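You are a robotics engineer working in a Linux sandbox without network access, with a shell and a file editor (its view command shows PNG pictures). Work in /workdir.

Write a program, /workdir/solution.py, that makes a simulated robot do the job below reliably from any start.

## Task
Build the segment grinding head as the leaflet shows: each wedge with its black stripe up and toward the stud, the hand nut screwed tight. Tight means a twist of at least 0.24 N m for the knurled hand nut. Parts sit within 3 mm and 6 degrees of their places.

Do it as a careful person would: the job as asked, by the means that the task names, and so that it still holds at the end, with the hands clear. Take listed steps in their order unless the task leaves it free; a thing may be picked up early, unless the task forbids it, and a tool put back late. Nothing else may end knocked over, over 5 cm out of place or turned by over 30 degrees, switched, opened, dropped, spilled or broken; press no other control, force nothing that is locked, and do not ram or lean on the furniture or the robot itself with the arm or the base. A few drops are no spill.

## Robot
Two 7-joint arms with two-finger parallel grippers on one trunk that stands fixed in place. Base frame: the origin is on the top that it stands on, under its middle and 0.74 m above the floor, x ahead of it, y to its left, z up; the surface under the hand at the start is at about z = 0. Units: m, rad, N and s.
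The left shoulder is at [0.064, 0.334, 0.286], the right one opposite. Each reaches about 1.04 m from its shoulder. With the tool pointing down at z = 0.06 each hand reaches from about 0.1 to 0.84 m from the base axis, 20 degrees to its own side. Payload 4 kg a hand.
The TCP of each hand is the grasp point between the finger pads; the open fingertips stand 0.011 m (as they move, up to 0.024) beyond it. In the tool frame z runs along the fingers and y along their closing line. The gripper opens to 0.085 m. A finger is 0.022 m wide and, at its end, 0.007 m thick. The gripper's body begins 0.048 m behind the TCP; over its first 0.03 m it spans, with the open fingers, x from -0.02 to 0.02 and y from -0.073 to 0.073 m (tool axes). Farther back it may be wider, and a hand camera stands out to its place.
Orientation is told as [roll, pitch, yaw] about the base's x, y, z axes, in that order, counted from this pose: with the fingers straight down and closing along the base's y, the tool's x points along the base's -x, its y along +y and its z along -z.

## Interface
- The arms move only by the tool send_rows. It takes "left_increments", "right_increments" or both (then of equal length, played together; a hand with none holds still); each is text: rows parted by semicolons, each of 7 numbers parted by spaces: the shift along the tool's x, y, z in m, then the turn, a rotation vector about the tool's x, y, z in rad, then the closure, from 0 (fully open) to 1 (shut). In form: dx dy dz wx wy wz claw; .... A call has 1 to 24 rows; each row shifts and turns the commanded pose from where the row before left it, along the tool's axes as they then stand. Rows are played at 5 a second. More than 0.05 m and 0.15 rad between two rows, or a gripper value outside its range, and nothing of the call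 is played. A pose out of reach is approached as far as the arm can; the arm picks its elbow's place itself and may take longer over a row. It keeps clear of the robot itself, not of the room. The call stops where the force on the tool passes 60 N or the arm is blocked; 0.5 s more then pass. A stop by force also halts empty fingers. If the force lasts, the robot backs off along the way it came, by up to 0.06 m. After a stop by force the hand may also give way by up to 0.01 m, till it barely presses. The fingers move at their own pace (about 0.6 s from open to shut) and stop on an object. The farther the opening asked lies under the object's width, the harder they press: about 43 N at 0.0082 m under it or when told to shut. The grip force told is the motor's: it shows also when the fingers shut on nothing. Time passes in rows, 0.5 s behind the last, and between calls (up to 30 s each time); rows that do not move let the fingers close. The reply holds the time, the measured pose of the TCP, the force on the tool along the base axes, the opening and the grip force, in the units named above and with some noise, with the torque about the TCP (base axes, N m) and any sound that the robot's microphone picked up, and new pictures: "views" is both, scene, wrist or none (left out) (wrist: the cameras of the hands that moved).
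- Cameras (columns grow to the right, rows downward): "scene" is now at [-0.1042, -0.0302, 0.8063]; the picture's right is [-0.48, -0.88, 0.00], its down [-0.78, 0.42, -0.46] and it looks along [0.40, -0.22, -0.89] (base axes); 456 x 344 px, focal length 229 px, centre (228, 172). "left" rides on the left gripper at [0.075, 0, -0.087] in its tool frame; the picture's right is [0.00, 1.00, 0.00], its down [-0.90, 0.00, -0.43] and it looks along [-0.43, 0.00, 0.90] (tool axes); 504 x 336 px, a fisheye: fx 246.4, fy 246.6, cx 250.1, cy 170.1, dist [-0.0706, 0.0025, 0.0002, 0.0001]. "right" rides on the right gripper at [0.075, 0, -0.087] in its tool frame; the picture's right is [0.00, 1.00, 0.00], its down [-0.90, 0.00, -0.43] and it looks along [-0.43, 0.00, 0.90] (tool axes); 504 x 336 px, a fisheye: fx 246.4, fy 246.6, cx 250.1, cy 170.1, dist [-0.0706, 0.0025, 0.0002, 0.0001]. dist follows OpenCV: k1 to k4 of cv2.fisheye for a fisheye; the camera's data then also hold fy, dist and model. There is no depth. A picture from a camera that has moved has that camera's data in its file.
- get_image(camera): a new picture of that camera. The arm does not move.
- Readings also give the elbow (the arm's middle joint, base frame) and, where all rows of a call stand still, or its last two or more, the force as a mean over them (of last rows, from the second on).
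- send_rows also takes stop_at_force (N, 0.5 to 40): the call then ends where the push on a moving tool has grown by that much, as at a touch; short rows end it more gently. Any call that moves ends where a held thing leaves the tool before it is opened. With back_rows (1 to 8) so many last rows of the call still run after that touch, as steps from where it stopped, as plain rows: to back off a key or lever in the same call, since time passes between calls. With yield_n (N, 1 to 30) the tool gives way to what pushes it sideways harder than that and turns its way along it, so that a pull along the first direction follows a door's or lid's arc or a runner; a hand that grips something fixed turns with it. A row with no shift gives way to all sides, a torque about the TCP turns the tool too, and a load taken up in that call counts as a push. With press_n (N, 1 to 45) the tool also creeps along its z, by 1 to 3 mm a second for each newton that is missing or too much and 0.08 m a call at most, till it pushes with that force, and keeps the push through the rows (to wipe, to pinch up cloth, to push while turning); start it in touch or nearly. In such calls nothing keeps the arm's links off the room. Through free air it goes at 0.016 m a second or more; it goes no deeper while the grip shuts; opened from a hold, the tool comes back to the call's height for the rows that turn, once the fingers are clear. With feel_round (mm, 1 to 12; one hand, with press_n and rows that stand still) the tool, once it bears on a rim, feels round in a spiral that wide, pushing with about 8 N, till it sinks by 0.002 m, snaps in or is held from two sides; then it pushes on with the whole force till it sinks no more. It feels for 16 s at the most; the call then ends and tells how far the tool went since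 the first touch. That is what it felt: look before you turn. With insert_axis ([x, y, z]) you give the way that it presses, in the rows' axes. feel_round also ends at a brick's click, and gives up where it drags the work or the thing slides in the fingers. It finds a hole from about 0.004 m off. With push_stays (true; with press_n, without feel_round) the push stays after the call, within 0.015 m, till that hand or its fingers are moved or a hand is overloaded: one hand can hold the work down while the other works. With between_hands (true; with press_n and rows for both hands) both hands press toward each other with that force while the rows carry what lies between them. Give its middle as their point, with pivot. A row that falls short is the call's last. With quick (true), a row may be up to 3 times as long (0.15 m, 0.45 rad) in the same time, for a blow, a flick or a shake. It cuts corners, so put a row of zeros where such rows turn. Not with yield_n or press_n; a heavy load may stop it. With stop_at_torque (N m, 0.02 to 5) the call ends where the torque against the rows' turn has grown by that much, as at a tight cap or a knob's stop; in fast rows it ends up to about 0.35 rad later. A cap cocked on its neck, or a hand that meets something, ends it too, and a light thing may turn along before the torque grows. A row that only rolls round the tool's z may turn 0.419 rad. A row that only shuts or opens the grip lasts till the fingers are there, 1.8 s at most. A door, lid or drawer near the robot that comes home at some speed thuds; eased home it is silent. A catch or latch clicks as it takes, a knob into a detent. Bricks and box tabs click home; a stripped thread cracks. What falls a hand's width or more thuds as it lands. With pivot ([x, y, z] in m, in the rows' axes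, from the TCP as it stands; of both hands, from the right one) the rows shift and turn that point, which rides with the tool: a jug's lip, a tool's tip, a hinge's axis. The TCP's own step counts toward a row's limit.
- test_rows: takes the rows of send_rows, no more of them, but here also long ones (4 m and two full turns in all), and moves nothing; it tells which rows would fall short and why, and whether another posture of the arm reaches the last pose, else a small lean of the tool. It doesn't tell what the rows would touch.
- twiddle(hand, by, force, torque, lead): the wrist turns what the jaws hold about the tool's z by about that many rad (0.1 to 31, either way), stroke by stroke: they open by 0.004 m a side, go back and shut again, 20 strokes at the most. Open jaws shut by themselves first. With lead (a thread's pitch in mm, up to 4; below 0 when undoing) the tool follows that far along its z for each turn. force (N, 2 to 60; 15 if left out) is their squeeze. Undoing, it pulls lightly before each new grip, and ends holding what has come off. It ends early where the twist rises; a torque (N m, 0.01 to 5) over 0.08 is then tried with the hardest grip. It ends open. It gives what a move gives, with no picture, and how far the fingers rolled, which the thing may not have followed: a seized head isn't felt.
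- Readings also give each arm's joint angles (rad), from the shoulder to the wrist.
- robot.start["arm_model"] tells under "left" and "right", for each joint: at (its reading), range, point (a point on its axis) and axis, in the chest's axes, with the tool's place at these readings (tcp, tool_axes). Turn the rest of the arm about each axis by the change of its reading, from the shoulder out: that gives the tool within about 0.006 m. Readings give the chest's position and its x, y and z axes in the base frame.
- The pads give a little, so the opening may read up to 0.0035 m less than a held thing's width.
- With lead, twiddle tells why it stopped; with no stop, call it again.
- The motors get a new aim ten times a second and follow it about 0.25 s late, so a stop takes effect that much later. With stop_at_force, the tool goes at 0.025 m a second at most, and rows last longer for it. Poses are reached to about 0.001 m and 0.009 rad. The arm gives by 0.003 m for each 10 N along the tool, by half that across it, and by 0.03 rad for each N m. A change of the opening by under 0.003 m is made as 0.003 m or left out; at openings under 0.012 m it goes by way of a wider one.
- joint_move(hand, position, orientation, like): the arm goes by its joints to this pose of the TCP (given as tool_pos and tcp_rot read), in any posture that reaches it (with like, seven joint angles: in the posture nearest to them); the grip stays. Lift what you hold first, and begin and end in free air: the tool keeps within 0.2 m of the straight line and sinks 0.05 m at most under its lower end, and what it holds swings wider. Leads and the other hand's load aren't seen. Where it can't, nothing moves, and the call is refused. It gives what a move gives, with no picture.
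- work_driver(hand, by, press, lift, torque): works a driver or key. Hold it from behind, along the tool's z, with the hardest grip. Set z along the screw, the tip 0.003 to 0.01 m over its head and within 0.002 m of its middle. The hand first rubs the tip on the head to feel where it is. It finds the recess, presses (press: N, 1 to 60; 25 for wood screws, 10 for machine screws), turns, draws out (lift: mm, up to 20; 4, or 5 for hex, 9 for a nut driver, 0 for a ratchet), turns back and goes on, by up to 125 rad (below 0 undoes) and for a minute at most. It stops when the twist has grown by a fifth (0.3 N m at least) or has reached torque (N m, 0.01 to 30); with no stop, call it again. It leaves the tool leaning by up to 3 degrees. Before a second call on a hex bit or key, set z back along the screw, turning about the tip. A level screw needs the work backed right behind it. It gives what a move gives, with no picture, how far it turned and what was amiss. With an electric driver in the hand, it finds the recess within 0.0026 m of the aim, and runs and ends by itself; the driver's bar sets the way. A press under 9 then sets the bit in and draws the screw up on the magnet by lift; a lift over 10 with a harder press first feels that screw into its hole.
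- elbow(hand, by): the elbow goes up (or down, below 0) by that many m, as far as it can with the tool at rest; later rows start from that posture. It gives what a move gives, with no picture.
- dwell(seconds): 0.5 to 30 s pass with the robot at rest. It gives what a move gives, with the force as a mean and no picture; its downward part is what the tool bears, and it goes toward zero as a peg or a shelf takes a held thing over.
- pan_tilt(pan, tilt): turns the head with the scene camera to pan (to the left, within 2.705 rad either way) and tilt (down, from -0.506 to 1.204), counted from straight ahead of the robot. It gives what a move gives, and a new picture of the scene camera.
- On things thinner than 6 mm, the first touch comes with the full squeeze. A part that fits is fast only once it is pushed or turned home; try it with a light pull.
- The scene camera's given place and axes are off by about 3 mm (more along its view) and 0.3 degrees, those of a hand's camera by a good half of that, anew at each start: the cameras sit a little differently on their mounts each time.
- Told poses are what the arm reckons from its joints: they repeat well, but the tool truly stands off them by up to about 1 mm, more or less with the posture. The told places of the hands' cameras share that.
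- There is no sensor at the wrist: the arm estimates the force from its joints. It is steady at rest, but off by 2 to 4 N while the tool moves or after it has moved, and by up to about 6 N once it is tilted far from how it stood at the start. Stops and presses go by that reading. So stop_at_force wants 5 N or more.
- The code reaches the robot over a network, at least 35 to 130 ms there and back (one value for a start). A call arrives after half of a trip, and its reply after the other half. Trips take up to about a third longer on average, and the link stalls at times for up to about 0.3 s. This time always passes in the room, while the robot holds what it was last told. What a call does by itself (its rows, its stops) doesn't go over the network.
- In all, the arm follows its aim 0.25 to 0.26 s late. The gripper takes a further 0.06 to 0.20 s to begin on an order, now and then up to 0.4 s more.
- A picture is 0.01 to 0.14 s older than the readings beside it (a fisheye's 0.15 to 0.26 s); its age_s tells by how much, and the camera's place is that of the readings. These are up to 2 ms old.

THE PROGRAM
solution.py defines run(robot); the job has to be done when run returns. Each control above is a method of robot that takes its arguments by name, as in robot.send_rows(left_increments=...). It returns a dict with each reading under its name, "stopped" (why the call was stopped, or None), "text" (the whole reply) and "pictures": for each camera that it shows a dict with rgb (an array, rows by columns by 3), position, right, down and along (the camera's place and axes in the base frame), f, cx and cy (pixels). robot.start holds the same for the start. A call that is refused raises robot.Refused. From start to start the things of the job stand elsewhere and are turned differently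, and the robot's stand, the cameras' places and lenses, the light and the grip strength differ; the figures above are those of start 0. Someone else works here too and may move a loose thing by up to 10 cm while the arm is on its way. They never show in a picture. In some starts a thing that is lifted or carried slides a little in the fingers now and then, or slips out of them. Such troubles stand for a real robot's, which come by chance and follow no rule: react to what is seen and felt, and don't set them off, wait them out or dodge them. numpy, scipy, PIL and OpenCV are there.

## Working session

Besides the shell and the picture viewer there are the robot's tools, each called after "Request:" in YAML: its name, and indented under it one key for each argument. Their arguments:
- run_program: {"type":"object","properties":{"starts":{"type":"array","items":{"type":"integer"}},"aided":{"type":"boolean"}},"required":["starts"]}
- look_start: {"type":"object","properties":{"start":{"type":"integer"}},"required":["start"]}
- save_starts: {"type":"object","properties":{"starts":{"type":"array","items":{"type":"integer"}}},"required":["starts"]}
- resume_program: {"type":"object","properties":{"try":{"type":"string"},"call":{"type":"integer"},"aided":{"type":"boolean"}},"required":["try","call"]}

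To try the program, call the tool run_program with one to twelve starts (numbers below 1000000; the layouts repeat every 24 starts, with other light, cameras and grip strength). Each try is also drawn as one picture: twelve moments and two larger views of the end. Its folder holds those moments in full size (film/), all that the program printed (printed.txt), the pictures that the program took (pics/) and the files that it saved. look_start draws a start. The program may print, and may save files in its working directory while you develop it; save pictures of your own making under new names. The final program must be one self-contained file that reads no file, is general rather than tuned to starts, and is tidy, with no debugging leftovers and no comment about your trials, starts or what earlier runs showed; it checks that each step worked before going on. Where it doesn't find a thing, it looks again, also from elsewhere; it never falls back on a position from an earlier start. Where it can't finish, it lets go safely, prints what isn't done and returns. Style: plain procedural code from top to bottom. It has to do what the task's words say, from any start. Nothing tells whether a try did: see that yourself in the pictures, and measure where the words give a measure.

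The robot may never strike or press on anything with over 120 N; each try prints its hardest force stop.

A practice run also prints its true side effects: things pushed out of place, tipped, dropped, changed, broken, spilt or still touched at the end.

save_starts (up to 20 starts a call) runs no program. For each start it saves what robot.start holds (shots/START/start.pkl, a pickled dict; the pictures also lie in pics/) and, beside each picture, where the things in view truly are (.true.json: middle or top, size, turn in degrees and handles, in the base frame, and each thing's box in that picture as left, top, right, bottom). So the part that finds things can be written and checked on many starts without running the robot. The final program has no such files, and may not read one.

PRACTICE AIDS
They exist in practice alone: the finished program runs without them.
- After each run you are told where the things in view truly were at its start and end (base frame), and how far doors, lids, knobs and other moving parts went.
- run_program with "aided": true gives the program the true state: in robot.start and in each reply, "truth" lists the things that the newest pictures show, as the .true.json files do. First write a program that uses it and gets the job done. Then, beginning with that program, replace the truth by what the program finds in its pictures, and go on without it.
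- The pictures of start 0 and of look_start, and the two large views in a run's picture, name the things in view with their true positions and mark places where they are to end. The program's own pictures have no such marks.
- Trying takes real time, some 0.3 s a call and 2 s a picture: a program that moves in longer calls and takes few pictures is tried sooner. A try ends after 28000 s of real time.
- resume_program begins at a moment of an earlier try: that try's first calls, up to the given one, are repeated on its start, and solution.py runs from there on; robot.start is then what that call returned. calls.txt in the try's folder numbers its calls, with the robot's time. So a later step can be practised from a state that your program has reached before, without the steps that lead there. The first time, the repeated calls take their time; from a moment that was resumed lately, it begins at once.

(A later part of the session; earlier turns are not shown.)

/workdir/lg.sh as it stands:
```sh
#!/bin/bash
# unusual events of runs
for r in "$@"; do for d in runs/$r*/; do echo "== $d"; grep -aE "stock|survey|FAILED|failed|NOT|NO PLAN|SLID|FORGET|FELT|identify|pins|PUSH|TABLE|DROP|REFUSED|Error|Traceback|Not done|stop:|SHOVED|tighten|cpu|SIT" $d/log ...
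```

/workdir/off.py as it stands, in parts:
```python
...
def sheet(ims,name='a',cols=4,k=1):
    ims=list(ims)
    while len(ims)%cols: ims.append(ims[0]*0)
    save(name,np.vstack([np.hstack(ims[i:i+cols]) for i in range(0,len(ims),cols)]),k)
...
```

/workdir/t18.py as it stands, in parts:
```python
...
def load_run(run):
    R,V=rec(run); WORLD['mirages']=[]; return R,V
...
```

View /workdir/view/a.png

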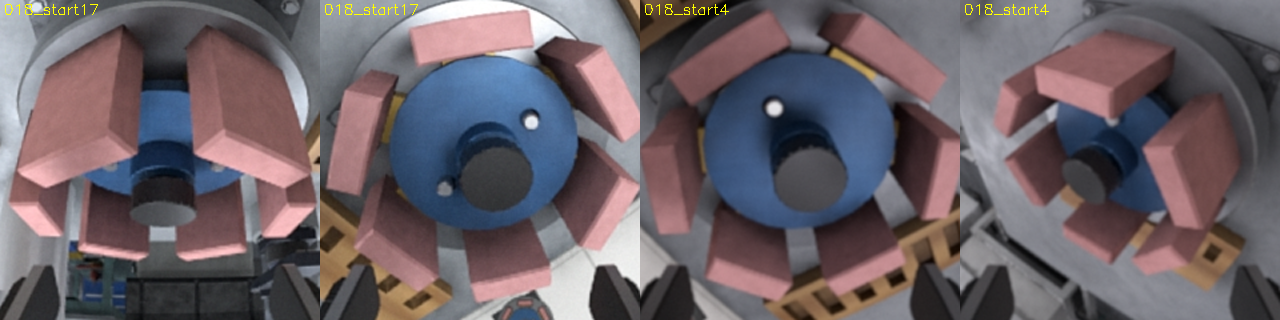

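Request:
run_program:
  starts: [25,26,27,29,30,31]
  aided: true

```text
start 25: the program ran to its end; ended at 820 s after 515 calls; force stops 0; side effects: none; picture: runs/019_start25/film.png
truly, at the start (base frame, m): grinding segment middle [0.152, -0.31, 0.043], turned -150.0 degrees; brass wedge middle [0.21, -0.4, 0.02], turned 161.0 degrees; grinding segment middle [0.471, -0.473, 0.043], turned -103.0 degrees; brass wedge middle [0.367, -0.739, 0.02], turned 1.0 degrees; grinding segment middle [0.226, -0.317, 0.043], turned -73.0 degrees; brass wedge middle [0.159, -0.601, 0.02], turned -120.0 degrees; grinding segment middle [0.486, -0.432, 0.043], turned 89.0 degrees; brass wedge middle [0.498, -0.592, 0.02], turned -148.0 degrees; grinding segment middle [0.439, -0.312, 0.043], turned 75.0 degrees; brass wedge middle [0.325, -0.751, 0.02], turned -73.0 degrees; grinding segment middle [0.297, -0.299, 0.043], turned 55.0 degrees; brass wedge middle [0.178, -0.509, 0.02], turned -34.0 degrees; drive pin middle [0.275, -0.652, 0.029], turned 180.0 degrees; drive pin middle [0.335, -0.652, 0.029], turned 180.0 degrees; nylon sleeve middle [0.431, -0.52, 0.011], turned 150.0 degrees; clamp disc middle [0.223, -0.078, 0.013], turned 75.0 degrees
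truly, at the end (base frame, m): grinding segment middle [0.282, -0.39, 0.078], turned 150.0 degrees; brass wedge middle [0.298, -0.398, 0.05], turned 151.0 degrees; grinding segment middle [0.282, -0.461, 0.078], turned -150.0 degrees; brass wedge middle [0.392, -0.399, 0.05], turned 30.0 degrees; grinding segment middle [0.407, -0.462, 0.078], turned -30.0 degrees; brass wedge middle [0.345, -0.479, 0.05], turned -90.0 degrees; grinding segment middle [0.345, -0.497, 0.078], turned 91.0 degrees; brass wedge middle [0.298, -0.452, 0.05], turned -150.0 degrees; grinding segment middle [0.407, -0.39, 0.078], turned 30.0 degrees; brass wedge middle [0.392, -0.452, 0.05], turned -30.0 degrees; grinding segment middle [0.344, -0.353, 0.078], turned 90.0 degrees; brass wedge middle [0.345, -0.371, 0.05], turned 90.0 degrees; drive pin middle [0.345, -0.458, 0.063], turned -149.0 degrees; drive pin middle [0.345, -0.393, 0.063], turned -178.0 degrees; nylon sleeve middle [0.345, -0.425, 0.063], turned 150.0 degrees; clamp disc middle [0.344, -0.425, 0.083], turned 90.0 degrees
The grinding head is built and the nut is tight.
VERDICT {'segment': (6, 1.2, 0), 'wedge': (6, 0.8, 1), 'pin': (2, 1.0, 0), 'sleeve': (1, 0.5, 0), 'disc': (1, 0.9, 0)}

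start 26: the program ran to its end; ended at 964 s after 610 calls; force stops 0; side effects: none; picture: runs/019_start26/film.png
truly, at the start (base frame, m): grinding segment middle [0.044, 0.13, 0.043], turned 128.0 degrees; brass wedge middle [0.437, -0.109, 0.02], turned 21.0 degrees; grinding segment middle [0.05, 0.466, 0.043], turned -19.0 degrees; brass wedge middle [0.264, -0.139, 0.02], turned -85.0 degrees; grinding segment middle [0.076, 0.185, 0.043], turned -71.0 degrees; brass wedge middle [0.271, 0.067, 0.02], turned 122.0 degrees; grinding segment middle [0.248, 0.294, 0.043], turned 76.0 degrees; brass wedge middle [0.363, -0.149, 0.02], turned 141.0 degrees; grinding segment middle [0.125, 0.278, 0.043], turned -172.0 degrees; brass wedge middle [0.1, 0.015, 0.02], turned 168.0 degrees; grinding segment middle [0.377, 0.237, 0.043], turned 3.0 degrees; brass wedge middle [0.125, -0.135, 0.02], turned 37.0 degrees; drive pin middle [0.175, -0.052, 0.029], turned -180.0 degrees; drive pin middle [0.235, -0.052, 0.029], turned -180.0 degrees; nylon sleeve middle [0.136, 0.104, 0.007], turned 92.0 degrees; clamp disc middle [0.347, 0.52, 0.013], turned 14.0 degrees
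truly, at the end (base frame, m): grinding segment middle [0.307, 0.14, 0.078], turned 150.0 degrees; grinding segment middle [0.183, 0.212, 0.078], turned 150.0 degrees; grinding segment middle [0.245, 0.103, 0.078], turned -90.0 degrees; grinding segment middle [0.182, 0.139, 0.078], turned 31.0 degrees; brass wedge middle [0.292, 0.148, 0.05], turned -30.0 degrees; grinding segment middle [0.246, 0.247, 0.078], turned -90.0 degrees; grinding segment middle [0.307, 0.211, 0.078], turned 30.0 degrees; clamp disc middle [0.246, 0.175, 0.083], turned -90.0 degrees; knurled hand nut middle [0.245, 0.175, 0.106], turned -83.0 degrees; knurled arbor nut middle [0.165, 0.68, 0.022], turned -180.0 degrees; knurled arbor nut middle [0.255, 0.68, 0.022], turned -180.0 degrees
The grinding head is built and the nut is tight.
VERDICT {'segment': (6, 1.2, 0), 'wedge': (6, 0.8, 0), 'pin': (2, 0.7, 0), 'sleeve': (1, 0.7, 0), 'disc': (1, 0.5, 0)}

start 27: the program ran to its end; ended at 868 s after 567 calls; force stops 0; side effects: none; picture: runs/019_start27/film.png
truly, at the start (base frame, m): grinding segment middle [0.239, -0.328, 0.043], turned -47.0 degrees; brass wedge middle [0.473, -0.756, 0.02], turned 63.0 degrees; grinding segment middle [0.296, -0.225, 0.049], turned 0.0 degrees; brass wedge middle [0.477, -0.473, 0.02], turned -83.0 degrees; grinding segment middle [0.458, -0.153, 0.043], turned 83.0 degrees; brass wedge middle [0.136, -0.413, 0.02], turned 94.0 degrees; grinding segment middle [0.459, -0.306, 0.043], turned -122.0 degrees; brass wedge middle [0.306, -0.713, 0.02], turned -81.0 degrees; grinding segment middle [0.156, -0.203, 0.043], turned -145.0 degrees; brass wedge middle [0.122, -0.665, 0.02], turned 146.0 degrees; grinding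 segment middle [0.334, -0.293, 0.043], turned 61.0 degrees; brass wedge middle [0.269, -0.802, 0.02], turned -29.0 degrees; drive pin middle [0.253, -0.626, 0.029], turned 177.0 degrees; drive pin middle [0.313, -0.629, 0.029], turned 177.0 degrees; nylon sleeve middle [0.485, -0.393, 0.007], turned -4.0 degrees; clamp disc middle [0.426, -0.037, 0.013], turned -101.0 degrees
truly, at the end (base frame, m): grinding segment middle [0.283, -0.461, 0.078], turned 29.0 degrees; brass wedge middle [0.392, -0.398, 0.05], turned 31.0 degrees; grinding segment middle [0.344, -0.497, 0.078], turned -90.0 degrees; brass wedge middle [0.299, -0.452, 0.05], turned -150.0 degrees; grinding segment middle [0.408, -0.389, 0.078], turned 30.0 degrees; brass wedge middle [0.298, -0.398, 0.05], turned 150.0 degrees; grinding segment middle [0.345, -0.353, 0.078], turned -90.0 degrees; grinding segment middle [0.408, -0.461, 0.078], turned 150.0 degrees; grinding segment middle [0.283, -0.39, 0.078], turned -30.0 degrees; drive pin middle [0.345, -0.457, 0.063], turned -138.0 degrees; drive pin middle [0.346, -0.393, 0.063], turned -153.0 degrees; nylon sleeve middle [0.345, -0.425, 0.063], turned -74.0 degrees; clamp disc middle [0.345, -0.425, 0.083], turned -90.0 degrees; knurled hand nut middle [0.345, -0.425, 0.106], turned 77.0 degrees; backing flange middle [0.265, 0.61, 0.007], turned -180.0 degrees
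The grinding head is built and the nut is tight.
VERDICT {'segment': (7, 145.6, 0), 'wedge': (6, 121.7, 3), 'pin': (2, 1.4, 0), 'sleeve': (1, 1.4, 0), 'disc': (1, 1.3, 0), 'nut': (1, 1.3, 0)}

start 29: the program ran to its end; ended at 525 s after 350 calls; force stops 0; side effects: none; picture: runs/019_start29/film.png
truly, at the start (base frame, m): grinding segment middle [0.516, 0.277, 0.043], turned 40.0 degrees; brass wedge middle [0.237, 0.306, 0.02], turned -49.0 degrees; grinding segment middle [0.586, 0.366, 0.043], turned 148.0 degrees; brass wedge middle [0.124, 0.255, 0.02], turned 164.0 degrees; grinding segment middle [0.292, 0.395, 0.043], turned -97.0 degrees; brass wedge middle [0.461, 0.076, 0.02], turned 70.0 degrees; grinding segment middle [0.161, 0.349, 0.043], turned -122.0 degrees; brass wedge middle [0.063, -0.083, 0.02], turned -37.0 degrees; grinding segment middle [0.487, 0.185, 0.049], turned -45.0 degrees; brass wedge middle [0.279, -0.036, 0.02], turned 80.0 degrees; grinding segment middle [0.408, 0.008, 0.043], turned -31.0 degrees; brass wedge middle [0.009, -0.202, 0.02], turned 104.0 degrees; drive pin middle [0.106, -0.044, 0.029], turned 135.0 degrees; drive pin middle [0.148, -0.086, 0.029], turned 135.0 degrees; nylon sleeve middle [0.295, -0.112, 0.025], turned -107.0 degrees; clamp disc middle [0.637, 0.241, 0.013], turned -122.0 degrees
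truly, at the end (base frame, m): grinding segment middle [0.516, 0.277, 0.043], turned 40.0 degrees; brass wedge middle [0.311, 0.04, 0.05], turned -75.0 degrees; grinding segment middle [0.586, 0.366, 0.043], turned 148.0 degrees; brass wedge middle [0.245, 0.106, 0.05], turned 165.0 degrees; grinding segment middle [0.292, 0.395, 0.043], turned -97.0 degrees; brass wedge middle [0.259, 0.054, 0.05], turned -135.0 degrees; grinding segment middle [0.161, 0.349, 0.043], turned -122.0 degrees; brass wedge middle [0.349, 0.078, 0.05], turned -15.0 degrees; grinding segment middle [0.487, 0.185, 0.049], turned -45.0 degrees; brass wedge middle [0.283, 0.144, 0.05], turned 106.0 degrees; grinding segment middle [0.408, 0.008, 0.043], turned -31.0 degrees; brass wedge middle [-0.014, -0.162, 0.02], turned 88.0 degrees; drive pin middle [0.32, 0.114, 0.063], turned 165.0 degrees; drive pin middle [0.274, 0.07, 0.063], turned 88.0 degrees; nylon sleeve middle [0.296, 0.092, 0.063], turned -96.0 degrees; clamp disc middle [0.637, 0.241, 0.013], turned -122.0 degrees
Not done: fitting of wedge, disc, segment, nut.
VERDICT {'segment': (6, 328.4, 0), 'wedge': (7, 348.9, 137), 'pin': (2, 1.2, 0), 'sleeve': (1, 1.1, 0), 'disc': (1, 377.9, 0)}

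start 30: the program ran to its end; ended at 998 s after 619 calls; force stops 0; side effects: none; picture: runs/019_start30/film.png
truly, at the start (base frame, m): grinding segment middle [0.334, 0.188, 0.043], turned 37.0 degrees; brass wedge middle [0.113, -0.216, 0.02], turned -112.0 degrees; grinding segment middle [0.262, 0.194, 0.043], turned 49.0 degrees; brass wedge middle [0.357, -0.231, 0.02], turned 3.0 degrees; grinding segment middle [0.284, 0.375, 0.043], turned 108.0 degrees; brass wedge middle [0.114, 0.026, 0.02], turned 37.0 degrees; grinding segment middle [0.009, 0.217, 0.043], turned -143.0 degrees; brass wedge middle [0.137, -0.31, 0.02], turned -64.0 degrees; grinding segment middle [0.383, 0.402, 0.043], turned 93.0 degrees; brass wedge middle [0.374, 0.106, 0.02], turned -53.0 degrees; grinding segment middle [0.083, 0.11, 0.043], turned -97.0 degrees; brass wedge middle [0.394, 0.177, 0.02], turned 29.0 degrees; drive pin middle [0.204, -0.162, 0.029], turned -175.0 degrees; drive pin middle [0.263, -0.157, 0.029], turned -175.0 degrees; nylon sleeve middle [0.081, -0.117, 0.007], turned -113.0 degrees; clamp disc middle [0.164, 0.455, 0.013], turned -160.0 degrees
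truly, at the end (base frame, m): grinding segment middle [0.307, 0.11, 0.078], turned 30.0 degrees; grinding segment middle [0.246, 0.147, 0.078], turned 90.0 degrees; grinding segment middle [0.183, 0.038, 0.078], turned 30.0 degrees; grinding segment middle [0.183, 0.111, 0.078], turned -30.0 degrees; grinding segment middle [0.245, 0.003, 0.078], turned 90.0 degrees; grinding segment middle [0.307, 0.04, 0.078], turned -30.0 degrees; drive pin middle [0.246, 0.106, 0.063], turned -145.0 degrees; clamp disc middle [0.246, 0.075, 0.083], turned 89.0 degrees; knurled hand nut middle [0.245, 0.075, 0.106], turned -119.0 degrees; knurled arbor nut middle [0.255, 0.58, 0.022], turned 180.0 degrees
The grinding head is built and the nut is tight.
VERDICT {'segment': (6, 1.9, 0), 'wedge': (6, 1.2, 0), 'pin': (2, 1.2, 0), 'sleeve': (1, 1.3, 0), 'disc': (1, 0.2, 0), 'nut': (1, 1.2, 0)}

start 31: the program ran to its end; ended at 904 s after 598 calls; force stops 0; side effects: none; picture: runs/019_start31/film.png
truly, at the start (base frame, m): grinding segment middle [0.332, -0.362, 0.043], turned 25.0 degrees; brass wedge middle [0.089, -0.512, 0.02], turned 173.0 degrees; grinding segment middle [0.435, -0.459, 0.043], turned -102.0 degrees; brass wedge middle [0.107, -0.811, 0.02], turned -60.0 degrees; grinding segment middle [0.171, -0.41, 0.043], turned -35.0 degrees; brass wedge middle [0.383, -0.792, 0.02], turned 89.0 degrees; grinding segment middle [0.139, -0.311, 0.043], turned -148.0 degrees; brass wedge middle [0.294, -0.818, 0.02], turned -155.0 degrees; grinding segment middle [0.276, -0.343, 0.043], turned -38.0 degrees; brass wedge middle [0.136, -0.611, 0.02], turned 62.0 degrees; grinding segment middle [0.487, -0.209, 0.043], turned 16.0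 degrees; brass wedge middle [0.228, -0.571, 0.02], turned -67.0 degrees; drive pin middle [0.244, -0.697, 0.029], turned 178.0 degrees; drive pin middle [0.304, -0.699, 0.029], turned 178.0 degrees; nylon sleeve middle [0.133, -0.728, 0.007], turned -131.0 degrees; clamp disc middle [0.214, -0.109, 0.013], turned -173.0 degrees
truly, at the end (base frame, m): grinding segment middle [0.232, -0.511, 0.078], turned 30.0 degrees; grinding segment middle [0.357, -0.44, 0.078], turned -150.0 degrees; grinding segment middle [0.233, -0.439, 0.078], turned -30.0 degrees; grinding segment middle [0.295, -0.403, 0.078], turned -90.0 degrees; grinding segment middle [0.296, -0.547, 0.078], turned -89.0 degrees; brass wedge middle [0.248, -0.448, 0.05], turned 150.0 degrees; grinding segment middle [0.358, -0.511, 0.078], turned -30.0 degrees; drive pin middle [0.295, -0.508, 0.063], turned -151.0 degrees; drive pin middle [0.295, -0.444, 0.063], turned -166.0 degrees; clamp disc middle [0.295, -0.476, 0.083], turned 90.0 degrees; knurled hand nut middle [0.295, -0.475, 0.106], turned 81.0 degrees; backing flange middle [0.215, 0.56, 0.007], turned -180.0 degrees
The grinding head is built and the nut is tight.
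VERDICT {'segment': (7, 145.1, 0), 'wedge': (3, 143.0, 2), 'pin': (2, 0.8, 0), 'disc': (1, 0.6, 0), 'nut': (1, 0.4, 0)}
```

```bash
cd /workdir; ./lg.sh 019 | grep -av "tighten True\|survey"
```

```text
== runs/019_start25/
[ 68.2 #60] stock {} ['right']
[ 157.2 #112] plan sleeve right PUSH cost 3.1 [ 86.4 -96.5 14.1] up [-0.13 0.99 -0. ] w 0 tilt 29
[ 176.0 #121] SHOVED [38. 0. 0.] [116. -97.5 14.1] up [-0.14 0.99 0. ]
[ 187.5 #133] FORGET sleeve by examine [116. -98. 14.]
[ 187.5 #133] identify sleeve 3 0.60 [113.7 -91.2 6.5] up [-0. -0. 1.] TRUE off [-0.5 -0.5 0.5] tilt 0 (mine 0)
[ 614.7 #495] FELT [0.03 0.22 9.99]: it sank and bears again, or is held fro
[ 820.1 #515] cpu 60.0 pictures 84
== runs/019_start26/
[ 120.5 #88] stock {'segment rack': (0, 1), 'wedge': (0, 1)} ['left', 'right']
[ 164.0 #100] SLID [ 1. -0. -4.5] -0.23 TRUE off [ 0.5 -2.1 -4.5] tilt 0 (mine 0)
[ 197.1 #134] SLID [ 0.6 0. -1.6] -3.21 TRUE off [ 0.1 -1.2 -1.2] tilt 1 (mine 4)
[ 244.3 #168] TAKE FAILED 0.0367
[ 259.2 #181] FORGET sleeve by examine [-109. -71. 7.]
[ 259.2 #181] identify sleeve 3 0.00
[ 271.4 #193] identify sleeve 3 0.71 [-120. -13.8 6.5] up [-0. 0. 1.] TRUE off [-0.5 -0.4 0.5] tilt 0 (mine 0)
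[ 329.8 #239] FORGET wedge by examine [-146. -160. 21.]
[ 329.8 #239] identify wedge 3 0.49 [-145.9 -160.5 20. ] up [-0. 0. 1.] TRUE off [0.4 0.3 0. ] tilt 0 (mine 0)
[ 576.2 #434] SLID [1.8 0. 1.6] 0.92 TRUE off [ 0.5 0.5 -1.8] tilt 1 (mine 1)
[ 747.1 #587] FELT [-0.27 -0.36 10.32]: it sank and bears again, or is held from
[ 963.9 #610] cpu 79.2 pictures 98
== runs/019_start27/
[ 68.3 #61] stock {'wedge rack': (0, 1), 'segment': (0, 1), 'pin': (0, 1)} ['right']
[ 121.3 #76] FORGET pin by examine [ -32. -205. 28.]
[ 121.3 #76] pins [('0.27', '[ -32.6 -203.6 28.4] up [0. 0. 1.]', 'TRUE off [-0.5 0.5 0.6] tilt 0 (mine 0)'), ('0.05', '[ -25.9 -207.1 40.5] up [0. 0.
[ 171.1 #126] FELT [1. 0.86 0.06]: it sank and bears again, or is held fro
[ 422.0 #348] FORGET segment by examine [-48. 201. 47.]
[ 422.0 #348] identify segment 3 0.32 [-48.3 200.7 42.5] up [0. 0. 1.] TRUE off [-1.5 0.3 6.5] tilt 0 (mine 0)
[ 517.7 #432] SLID [ 0.5 0. -4.5] -0.46 TRUE off [-0.3 1.4 1.2] tilt 0 (mine 0)
[ 574.0 #481] SLID [0.4 0. 0.8] 2.29 TRUE off [-1.4 -0.3 0.8] tilt 0 (mine 2)
[ 576.1 #485] SLID [-2. 0. 1.6] -1.38 TRUE off [0.3 0.9 2.2] tilt 2 (mine 1)
[ 600.0 #507] plan nut right TABLE cost 8.3 [-213.7 -43.5 10. ] up [0. 0. 1.] w 36 tilt 30
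[ 661.5 #547] FELT [-0.3 0.4 10.2] None
[ 867.7 #567] cpu 60.1 pictures 94
== runs/019_start29/
[ 0.0 #0] travel failed right
[ 0.0 #0] travel failed right
[ 0.0 #0] travel failed right
[ 0.0 #0] PARK FAILED right
[ 29.7 #18] travel failed left
[ 29.7 #18] travel failed left
[ 29.7 #18] travel failed left
[ 29.7 #18] PARK FAILED left
[ 72.3 #45] travel failed right
[ 72.3 #45] travel failed right
[ 72.3 #45] travel failed right
[ 72.3 #45] travel failed right
[ 72.3 #45] travel failed right
[ 77.7 #49] travel failed right
[ 77.7 #49] travel failed right
[ 77.7 #49] travel failed right
[ 77.7 #49] travel failed right
[ 77.7 #49] travel failed right
[ 77.7 #49] travel failed right
[ 77.7 #49] travel failed right
[ 119.8 #78] stock {'segment': (0, 1), 'wedge': (0, 1), 'sleeve': (0, 1), 'pin': (0, 1)} ['left', 'right']
[ 171.1 #91] FORGET pin by examine [ 20. -231. 28.]
[ 171.1 #91] pins [('0.33', '[ 20.6 -230.2 28.5] up [ 0. -0. 1.]', 'TRUE off [-1. -0.1 0.5] tilt 0 (mine 0)')]
[ 185.3 #103] SLID [ 0.9 0. -2.4] -2.29 TRUE off [-0.7 -2.1 -2.6] tilt 0 (mine 2)
[ 239.5 #149] travel failed right
[ 239.5 #149] travel failed right
[ 265.2 #163] FORGET sleeve by examine [ 142. -145. 24.]
[ 265.2 #163] identify sleeve 3 0.69 [ 141.8 -146.2 24.4] up [-0. -0. 1.] TRUE off [ 0.9 -0. 0.6] tilt 0 (mine 0)
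[ 311.3 #205] FORGET wedge by examine [ -41. -286. 22.]
[ 311.3 #205] identify wedge 3 0.45 [ -41.7 -289.1 20. ] up [0. 0. 1.] TRUE off [-0.3 0.6 0. ] tilt 0 (mine 0)
[ 311.3 #205] travel failed right
[ 311.3 #205] travel failed right
[ 311.3 #206] travel failed right
[ 311.3 #206] PARK FAILED right
[ 323.8 #211] REFUSED joint_move it found no way there; nothing moved
[ 323.8 #211] travel failed left
[ 323.8 #211] CLOSE IN FAILED
[ 350.0 #232] plan wedge right TABLE cost 12.9 [ 3.9 -411. 20. ] up [-0. 0. 1.] w 14 tilt 45
[ 374.1 #249] SLID [-0.1 -0. 0.2] 4.81 TRUE off [ 0.4 -0.3 0.3] tilt 1 (mine 5)
[ 384.3 #260] travel failed right
[ 384.3 #260] CLOSE IN FAILED
[ 493.1 #348] travel failed right
[ 493.1 #348] travel failed right
[ 493.1 #348] travel failed right
[ 493.1 #348] PARK FAILED right
[ 493.1 #348] travel failed left
[ 493.1 #348] CLOSE IN FAILED
[ 493.1 #348] plan wedge left TABLE cost 6.6 [ -42.1 -400.1 20. ] up [ 0. -0. 1.] w 30 tilt 0
[ 493.1 #348] travel failed left
[ 493.1 #348] CLOSE IN FAILED
[ 493.1 #348] plan wedge left TABLE cost 9.0 [ -42.1 -400.1 20. ] up [ 0. -0. 1.] w 30 tilt 0
[ 493.1 #348] travel failed left
[ 493.1 #348] CLOSE IN FAILED
[ 493.1 #348] plan wedge left TABLE cost 9.1 [ -42.1 -400.1 20. ] up [ 0. -0. 1.] w 30 tilt 0
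[ 493.1 #348] travel failed left
[ 493.1 #348] CLOSE IN FAILED
[ 493.1 #348] plan wedge left TABLE cost 10.1 [ -42.1 -400.1 20. ] up [ 0. -0. 1.] w 14 tilt 3
[ 493.1 #348] travel failed left
[ 493.1 #348] CLOSE IN FAILED
[ 493.1 #348] plan wedge left TABLE cost 10.2 [ -42.1 -400.1 20. ] up [ 0. -0. 1.] w 14 tilt 3
[ 493.1 #348] travel failed left
[ 493.1 #348] CLOSE IN FAILED
[ 493.1 #348] plan wedge left TABLE cost 11.5 [ -42.1 -400.1 20. ] up [ 0. -0. 1.] w 30 tilt 0
[ 493.1 #348] travel failed left
[ 493.1 #348] CLOSE IN FAILED
[ 493.1 #348] plan wedge left TABLE cost 11.6 [ -42.1 -400.1 20. ] up [ 0. -0. 1.] w 30 tilt 0
[ 493.1 #348] travel failed left
[ 493.1 #348] CLOSE IN FAILED
[ 493.1 #348] plan wedge left TABLE cost 12.3 [ -42.1 -400.1 20. ] up [ 0. -0. 1.] w 14 tilt 45
[ 493.1 #348] travel failed left
[ 493.1 #348] CLOSE IN FAILED
[ 493.1 #348] plan wedge left TABLE cost 12.4 [ -42.1 -400.1 20. ] up [ 0. -0. 1.] w 14 tilt 45
[ 493.1 #348] travel failed left
[ 493.1 #348] CLOSE IN FAILED
[ 493.1 #348] plan wedge left TABLE cost 12.6 [ -42.1 -400.1 20. ] up [ 0. -0. 1.] w 14 tilt 45
[ 493.1 #348] travel failed left
[ 493.1 #348] CLOSE IN FAILED
[ 493.1 #348] plan wedge left TABLE cost 12.6 [ -42.1 -400.1 20. ] up [ 0. -0. 1.] w 14 tilt 3
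[ 493.1 #348] travel failed left
[ 493.1 #348] CLOSE IN FAILED
[ 493.1 #348] plan wedge left TABLE cost 12.6 [ -42.1 -400.1 20. ] up [ 0. -0. 1.] w 14 tilt 45
[ 493.1 #348] travel failed left
[ 493.1 #348] CLOSE IN FAILED
[ 493.1 #348] plan wedge left TABLE cost 12.7 [ -42.1 -400.1 20. ] up [ 0. -0. 1.] w 14 tilt 3
[ 493.1 #348] travel failed left
[ 493.1 #348] CLOSE IN FAILED
[ 493.1 #348] plan wedge left TABLE cost 14.0 [ -42.1 -400.1 20. ] up [ 0. -0. 1.] w 30 tilt 0
[ 493.1 #348] travel failed left
[ 493.1 #348] CLOSE IN FAILED
[ 493.1 #348] plan wedge left TABLE cost 14.1 [ -42.1 -400.1 20. ] up [ 0. -0. 1.] w 30 tilt 0
[ 493.1 #348] travel failed left
[ 493.1 #348] CLOSE IN FAILED
[ 493.1 #348] plan wedge left TABLE cost 14.8 [ -42.1 -400.1 20. ] up [ 0. -0. 1.] w 14 tilt 45
[ 493.1 #348] travel failed left
[ 493.1 #348] CLOSE IN FAILED
[ 493.1 #348] plan wedge left TABLE cost 14.9 [ -42.1 -400.1 20. ] up [ 0. -0. 1.] w 14 tilt 45
[ 493.1 #348] travel failed left
[ 493.1 #348] CLOSE IN FAILED
[ 493.1 #348] plan wedge left TABLE cost 15.1 [ -42.1 -400.1 20. ] up [ 0. -0. 1.] w 14 tilt 45
[ 493.1 #348] travel failed left
[ 493.1 #348] CLOSE IN FAILED
[ 493.1 #348] plan wedge left TABLE cost 15.1 [ -42.1 -400.1 20. ] up [ 0. -0. 1.] w 14 tilt 3
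[ 493.1 #348] travel failed left
[ 493.1 #348] CLOSE IN FAILED
[ 493.1 #348] plan wedge left TABLE cost 15.1 [ -42.1 -400.1 20. ] up [ 0. -0. 1.] w 14 tilt 45
[ 493.1 #348] travel failed left
[ 493.1 #348] CLOSE IN FAILED
[ 493.1 #348] plan wedge left TABLE cost 15.2 [ -42.1 -400.1 20. ] up [ 0. -0. 1.] w 14 tilt 3
[ 493.1 #348] travel failed left
[ 493.1 #348] CLOSE IN FAILED
[ 493.1 #348] plan wedge left TABLE cost 16.5 [ -42.1 -400.1 20. ] up [ 0. -0. 1.] w 30 tilt 0
[ 493.1 #348] travel failed left
[ 493.1 #348] CLOSE IN FAILED
[ 493.1 #348] plan wedge left TABLE cost 16.6 [ -42.1 -400.1 20. ] up [ 0. -0. 1.] w 30 tilt 0
[ 493.1 #348] travel failed left
[ 493.1 #348] CLOSE IN FAILED
[ 493.1 #348] plan wedge left TABLE cost 17.3 [ -42.1 -400.1 20. ] up [ 0. -0. 1.] w 14 tilt 45
[ 493.1 #348] travel failed left
[ 493.1 #348] CLOSE IN FAILED
[ 493.1 #348] plan wedge left TABLE cost 17.4 [ -42.1 -400.1 20. ] up [ 0. -0. 1.] w 14 tilt 45
[ 493.1 #348] travel failed left
[ 493.1 #348] CLOSE IN FAILED
[ 493.1 #348] plan wedge left TABLE cost 17.6 [ -42.1 -400.1 20. ] up [ 0. -0. 1.] w 14 tilt 45
[ 493.1 #348] travel failed left
[ 493.1 #348] CLOSE IN FAILED
[ 493.1 #348] plan wedge left TABLE cost 17.6 [ -42.1 -400.1 20. ] up [ 0. -0. 1.] w 14 tilt 3
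[ 493.1 #348] travel failed left
[ 493.1 #348] CLOSE IN FAILED
[ 493.1 #348] plan wedge left TABLE cost 17.6 [ -42.1 -400.1 20. ] up [ 0. -0. 1.] w 14 tilt 45
[ 493.1 #348] travel failed left
[ 493.1 #348] CLOSE IN FAILED
[ 493.1 #348] plan wedge left TABLE cost 17.7 [ -42.1 -400.1 20. ] up [ 0. -0. 1.] w 14 tilt 3
[ 493.1 #348] travel failed left
[ 493.1 #348] CLOSE IN FAILED
[ 493.1 #348] plan wedge left TABLE cost 19.0 [ -42.1 -400.1 20. ] up [ 0. -0. 1.] w 30 tilt 0
[ 493.1 #348] travel failed left
[ 493.1 #348] CLOSE IN FAILED
[ 493.1 #348] plan wedge left TABLE cost 19.1 [ -42.1 -400.1 20. ] up [ 0. -0. 1.] w 30 tilt 0
[ 493.1 #348] travel failed left
[ 493.1 #348] CLOSE IN FAILED
[ 493.1 #348] plan wedge left TABLE cost 19.8 [ -42.1 -400.1 20. ] up [ 0. -0. 1.] w 14 tilt 45
[ 493.1 #348] travel failed left
[ 493.1 #348] CLOSE IN FAILED
[ 493.1 #348] plan wedge left TABLE cost 19.9 [ -42.1 -400.1 20. ] up [ 0. -0. 1.] w 14 tilt 45
[ 493.1 #348] travel failed left
[ 493.1 #348] CLOSE IN FAILED
[ 493.1 #348] plan wedge left TABLE cost 20.1 [ -42.1 -400.1 20. ] up [ 0. -0. 1.] w 14 tilt 45
[ 493.1 #348] travel failed left
[ 493.1 #348] CLOSE IN FAILED
[ 493.1 #348] plan wedge left TABLE cost 20.1 [ -42.1 -400.1 20. ] up [ 0. -0. 1.] w 14 tilt 3
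[ 493.1 #348] travel failed left
[ 493.1 #348] CLOSE IN FAILED
[ 524.5 #350] cpu 128.4 pictures 62
== runs/019_start30/
[ 118.4 #86] stock {} ['left', 'right']
[ 186.4 #120] SLID [-0.4 0. -2.4] -2.75 TRUE off [-0.1 -0.8 -2.1] tilt 1 (mine 2)
[ 262.0 #193] plan wedge right TABLE cost 10.7 [-106.9 -386.3 20. ] up [-0. 0. 1.] w 30 tilt 60
[ 267.8 #199] REFUSED joint_move it found no way there; nothing moved
[ 267.8 #199] travel failed right
[ 267.8 #199] CLOSE IN FAILED
[ 267.8 #199] plan wedge left TABLE cost 11.9 [-106.9 -386.3 20. ] up [-0. 0. 1.] w 14 tilt 30
[ 284.8 #209] CLOSE IN FAILED
[ 301.0 #222] FORGET wedge by examine [-107. -385. 20.]
[ 301.0 #222] identify wedge 3 0.46 [-107.4 -386. 20. ] up [ 0. -0. 1.] TRUE off [-1.3 1. 0. ] tilt 0 (mine 0)
[ 315.2 #230] REFUSED joint_move it found no way there; nothing moved
[ 315.2 #230] travel failed right
[ 315.2 #230] CLOSE IN FAILED
[ 318.2 #235] REFUSED joint_move it found no way there; nothing moved
[ 318.2 #235] travel failed right
[ 318.2 #235] CLOSE IN FAILED
[ 320.8 #240] REFUSED joint_move it found no way there; nothing moved
[ 320.8 #240] travel failed right
[ 320.8 #240] CLOSE IN FAILED
[ 323.1 #245] REFUSED joint_move it found no way there; nothing moved
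[ 323.1 #245] travel failed right
[ 323.1 #245] CLOSE IN FAILED
[ 323.1 #245] plan wedge right TABLE cost 12.6 [-107.4 -386. 20. ] up [ 0. -0. 1.] w 14 tilt 45
[ 561.2 #428] travel failed left
[ 561.2 #428] CLOSE IN FAILED
[ 717.2 #541] SLID [-1.9 0. -1.5] -1.6 TRUE off [ 0.3 0.4 -1.4] tilt 0 (mine 2)
[ 792.5 #599] FELT [-0.74 -0.02 11.2 ]: it sank and bears again, or is held from
[ 997.9 #619] cpu 67.3 pictures 92
== runs/019_start31/
[ 63.1 #60] stock {'pin': (0, 2)} ['right']
[ 115.8 #75] FORGET pin by examine [ 11. -223. 28.]
[ 115.8 #75] pins [('0.21', '[ 10.3 -223.1 28.4] up [0. 0. 1.]', 'TRUE off [-0.1 -0.5 0.6] tilt 0 (mine 0)')]
[ 129.5 #87] FORGET pin by examine [ -49. -221. 28.]
[ 129.5 #87] pins [('0.24', '[ -49.4 -221.3 28.4] up [0. 0. 1.]', 'TRUE off [-0.4 -0.6 0.6] tilt 0 (mine 0)'), ('0.04', '[ -53.6 -225.3 40.5] up [-0. 
[ 165.3 #124] SLID [-0.2 0. -2.4] 0.23 TRUE off [ 0.4 -1.1 -2.8] tilt 0 (mine 0)
[ 347.7 #286] plan wedge right TABLE cost 10.2 [-65.6 -95.3 20. ] up [ 0. -0. 1.] w 14 tilt 3
[ 481.2 #401] SLID [-0.1 0. 1. ] -3.21 TRUE off [ 1. -0.4 1.1] tilt 0 (mine 3)
[ 503.0 #421] FELT [-1.87 -0.21 -0.78]: it sank and bears again, or is held fro
[ 609.5 #519] DOES NOT SIT segment 1 0.71 TRUE off [0. 0. 0.] tilt 0 (mine 0)
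[ 609.5 #519] DOES NOT SIT segment 3 0.55 TRUE off [1.3 0.4 0. ] tilt 0 (mine 0)
[ 609.5 #519] DOES NOT SIT segment 4 0.54 TRUE off [0.8 0.8 0. ] tilt 0 (mine 0)
[ 688.1 #578] FELT [-0.19 0.02 10.5 ]: it sank and bears again, or is held fro
[ 904.3 #598] cpu 78.9 pictures 101
```

```bash
cd /workdir; cat > lg.sh <<'EOF'
#!/bin/bash
# unusual events of runs
for r in "$@"; do for d in runs/$r*/; do echo "== $d"; grep -aE "stock|survey|FAILED|NOT|NO PLAN|SLID|FORGET|FELT|identify|pins|PUSH|TABLE|DROP|REFUSED|Error|Traceback|Not done|stop:|tighten F|SIT" $d/log.txt | grep -av "it sank and bears again, or is held from two sides; the comm\|stop: twiddle\|by examine\|FELT.* 1[01]\.[0-9 ]*\]\|stock {}" | sed 's/ stopped in row.*//; s/  */ /g; s/ #[0-9]*\]/]/; s/up \[-*0\. -*0\. 1\.\]//; s/TRUE off/T/; s/), (.*//' | tail -n +2 | awk '{k=$0; sub(/cost [0-9.]*/,"",k); sub(/ w [0-9]* tilt.*/,"",k)} !s[k]++' | cut -c1-${W:-110} | head -${N:-22}; done; done
EOF
grep -a -A14 "plan sleeve" runs/019_start26/log.txt | head -16 | cut -c1-150; cat > t22.py <<'EOF'
from t18 import *
R,V=load_run('019_start26'); ims=[cv2.resize(v['raw'],None,fx=.84,fy=.84) for v in V if 225<v['now']['clock']<262]
sheet(ims[:3],cols=3)
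EOF
python t22.py
```

```text
[ 222.8 #156] plan sleeve right head cost 2.4 [-109.6  -70.7    6.5] up [-0.  0.  1.] w 28 tilt 0
[ 236.1 #163]   confirm 0.63 [ 0.2 -0.1 -0. ] TRUE off [-0.1 -0.3  0.5] tilt 0 (mine 0)
[ 244.3 #168]   TAKE FAILED 0.0367
[ 257.2 #179]   jm right
[ 259.2 #181]   FORGET sleeve by examine [-109.  -71.    7.]
[ 259.2 #181]   identify sleeve 3 0.00
[ 271.4 #193]   identify sleeve 3 0.71 [-120.   -13.8    6.5] up [-0.  0.  1.] TRUE off [-0.5 -0.4  0.5] tilt 0 (mine 0)
[ 271.4 #193] plan sleeve right head cost 1.8 [-120.   -13.8    6.5] up [-0.  0.  1.] w 28 tilt 0
[ 279.6 #198]   confirm 0.72 [0.3 0.1 0. ] TRUE off [-0.9 -0.4  0.5] tilt 0 (mine 0)
[ 288.8 #206]   jm right
[ 291.1 #207]   jm right
[ 303.2 #216]   sink [-0.46 -0.22 53.19] -> [-0.6   0.33 -0.21]
[ 313.4 #225]   jm right
[ 329.8 #239]   FORGET wedge by examine [-146. -160.   21.]
[ 329.8 #239]   identify wedge 3 0.49 [-145.9 -160.5   20. ] up [-0.  0.  1.] TRUE off [0.4 0.3 0. ] tilt 0 (mine 0)
[ 329.8 #239] plan wedge right head cost 2.4 [  25.9 -108.1   20. ] up [0. 0. 1.] w 30 tilt 15
```

View /workdir/view/a.png

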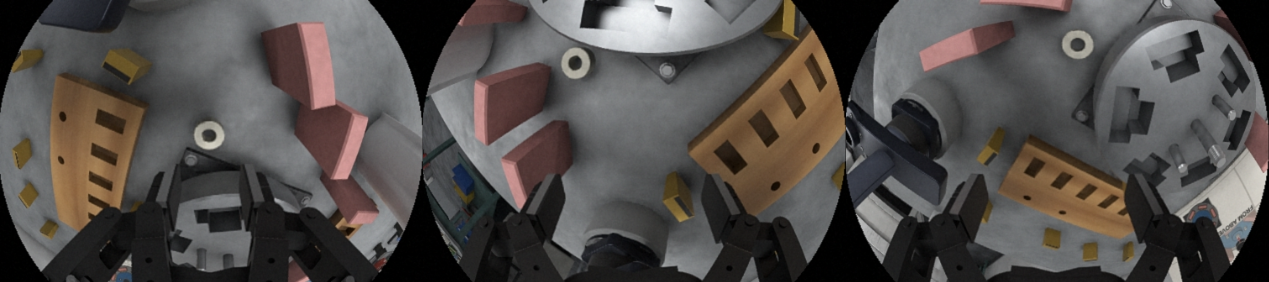

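```bash
cd /workdir; ls; wc -l src/*.py; cat build.sh; cat solution.py
```

```text
__pycache__
build.sh
ck
col.py
dev.py
dims.py
e1.py
e2.py
e3.py
e4.py
e5.py
e6.py
e7.py
e8.py
e9.py
endv.py
exp_drop.py
fithead.py
geo.py
jf.py
kv.py
layouts.txt
lg.sh
lib.py
main.py
off.py
pics
pinfind.py
runs
shots
sol_dev.py
solution.py
src
st.py
start0
sub.py
t1.py
t10.py
t11.py
t12.py
t13.py
t14.py
t15.py
t16.py
t17.py
t18.py
t19.py
t2.py
t20.py
t21.py
t22.py
t3.py
t4.py
t5.py
t6.py
t7.py
t8.py
t9.py
tr.py
view
vw.py
  284 src/a_base.py
  280 src/b_move.py
  168 src/c_see.py
  290 src/d_shape.py
  362 src/e_find.py
  119 src/f_plan.py
  534 src/g_job.py
 2037 total
#!/bin/bash
cd /workdir; cat src/[a-z]_*.py > main.py
import sys; sys.path.insert(0,"/workdir")
from tr import *
REC['loud']=True; REC['ck']=None
run=guarded(M.run)
```

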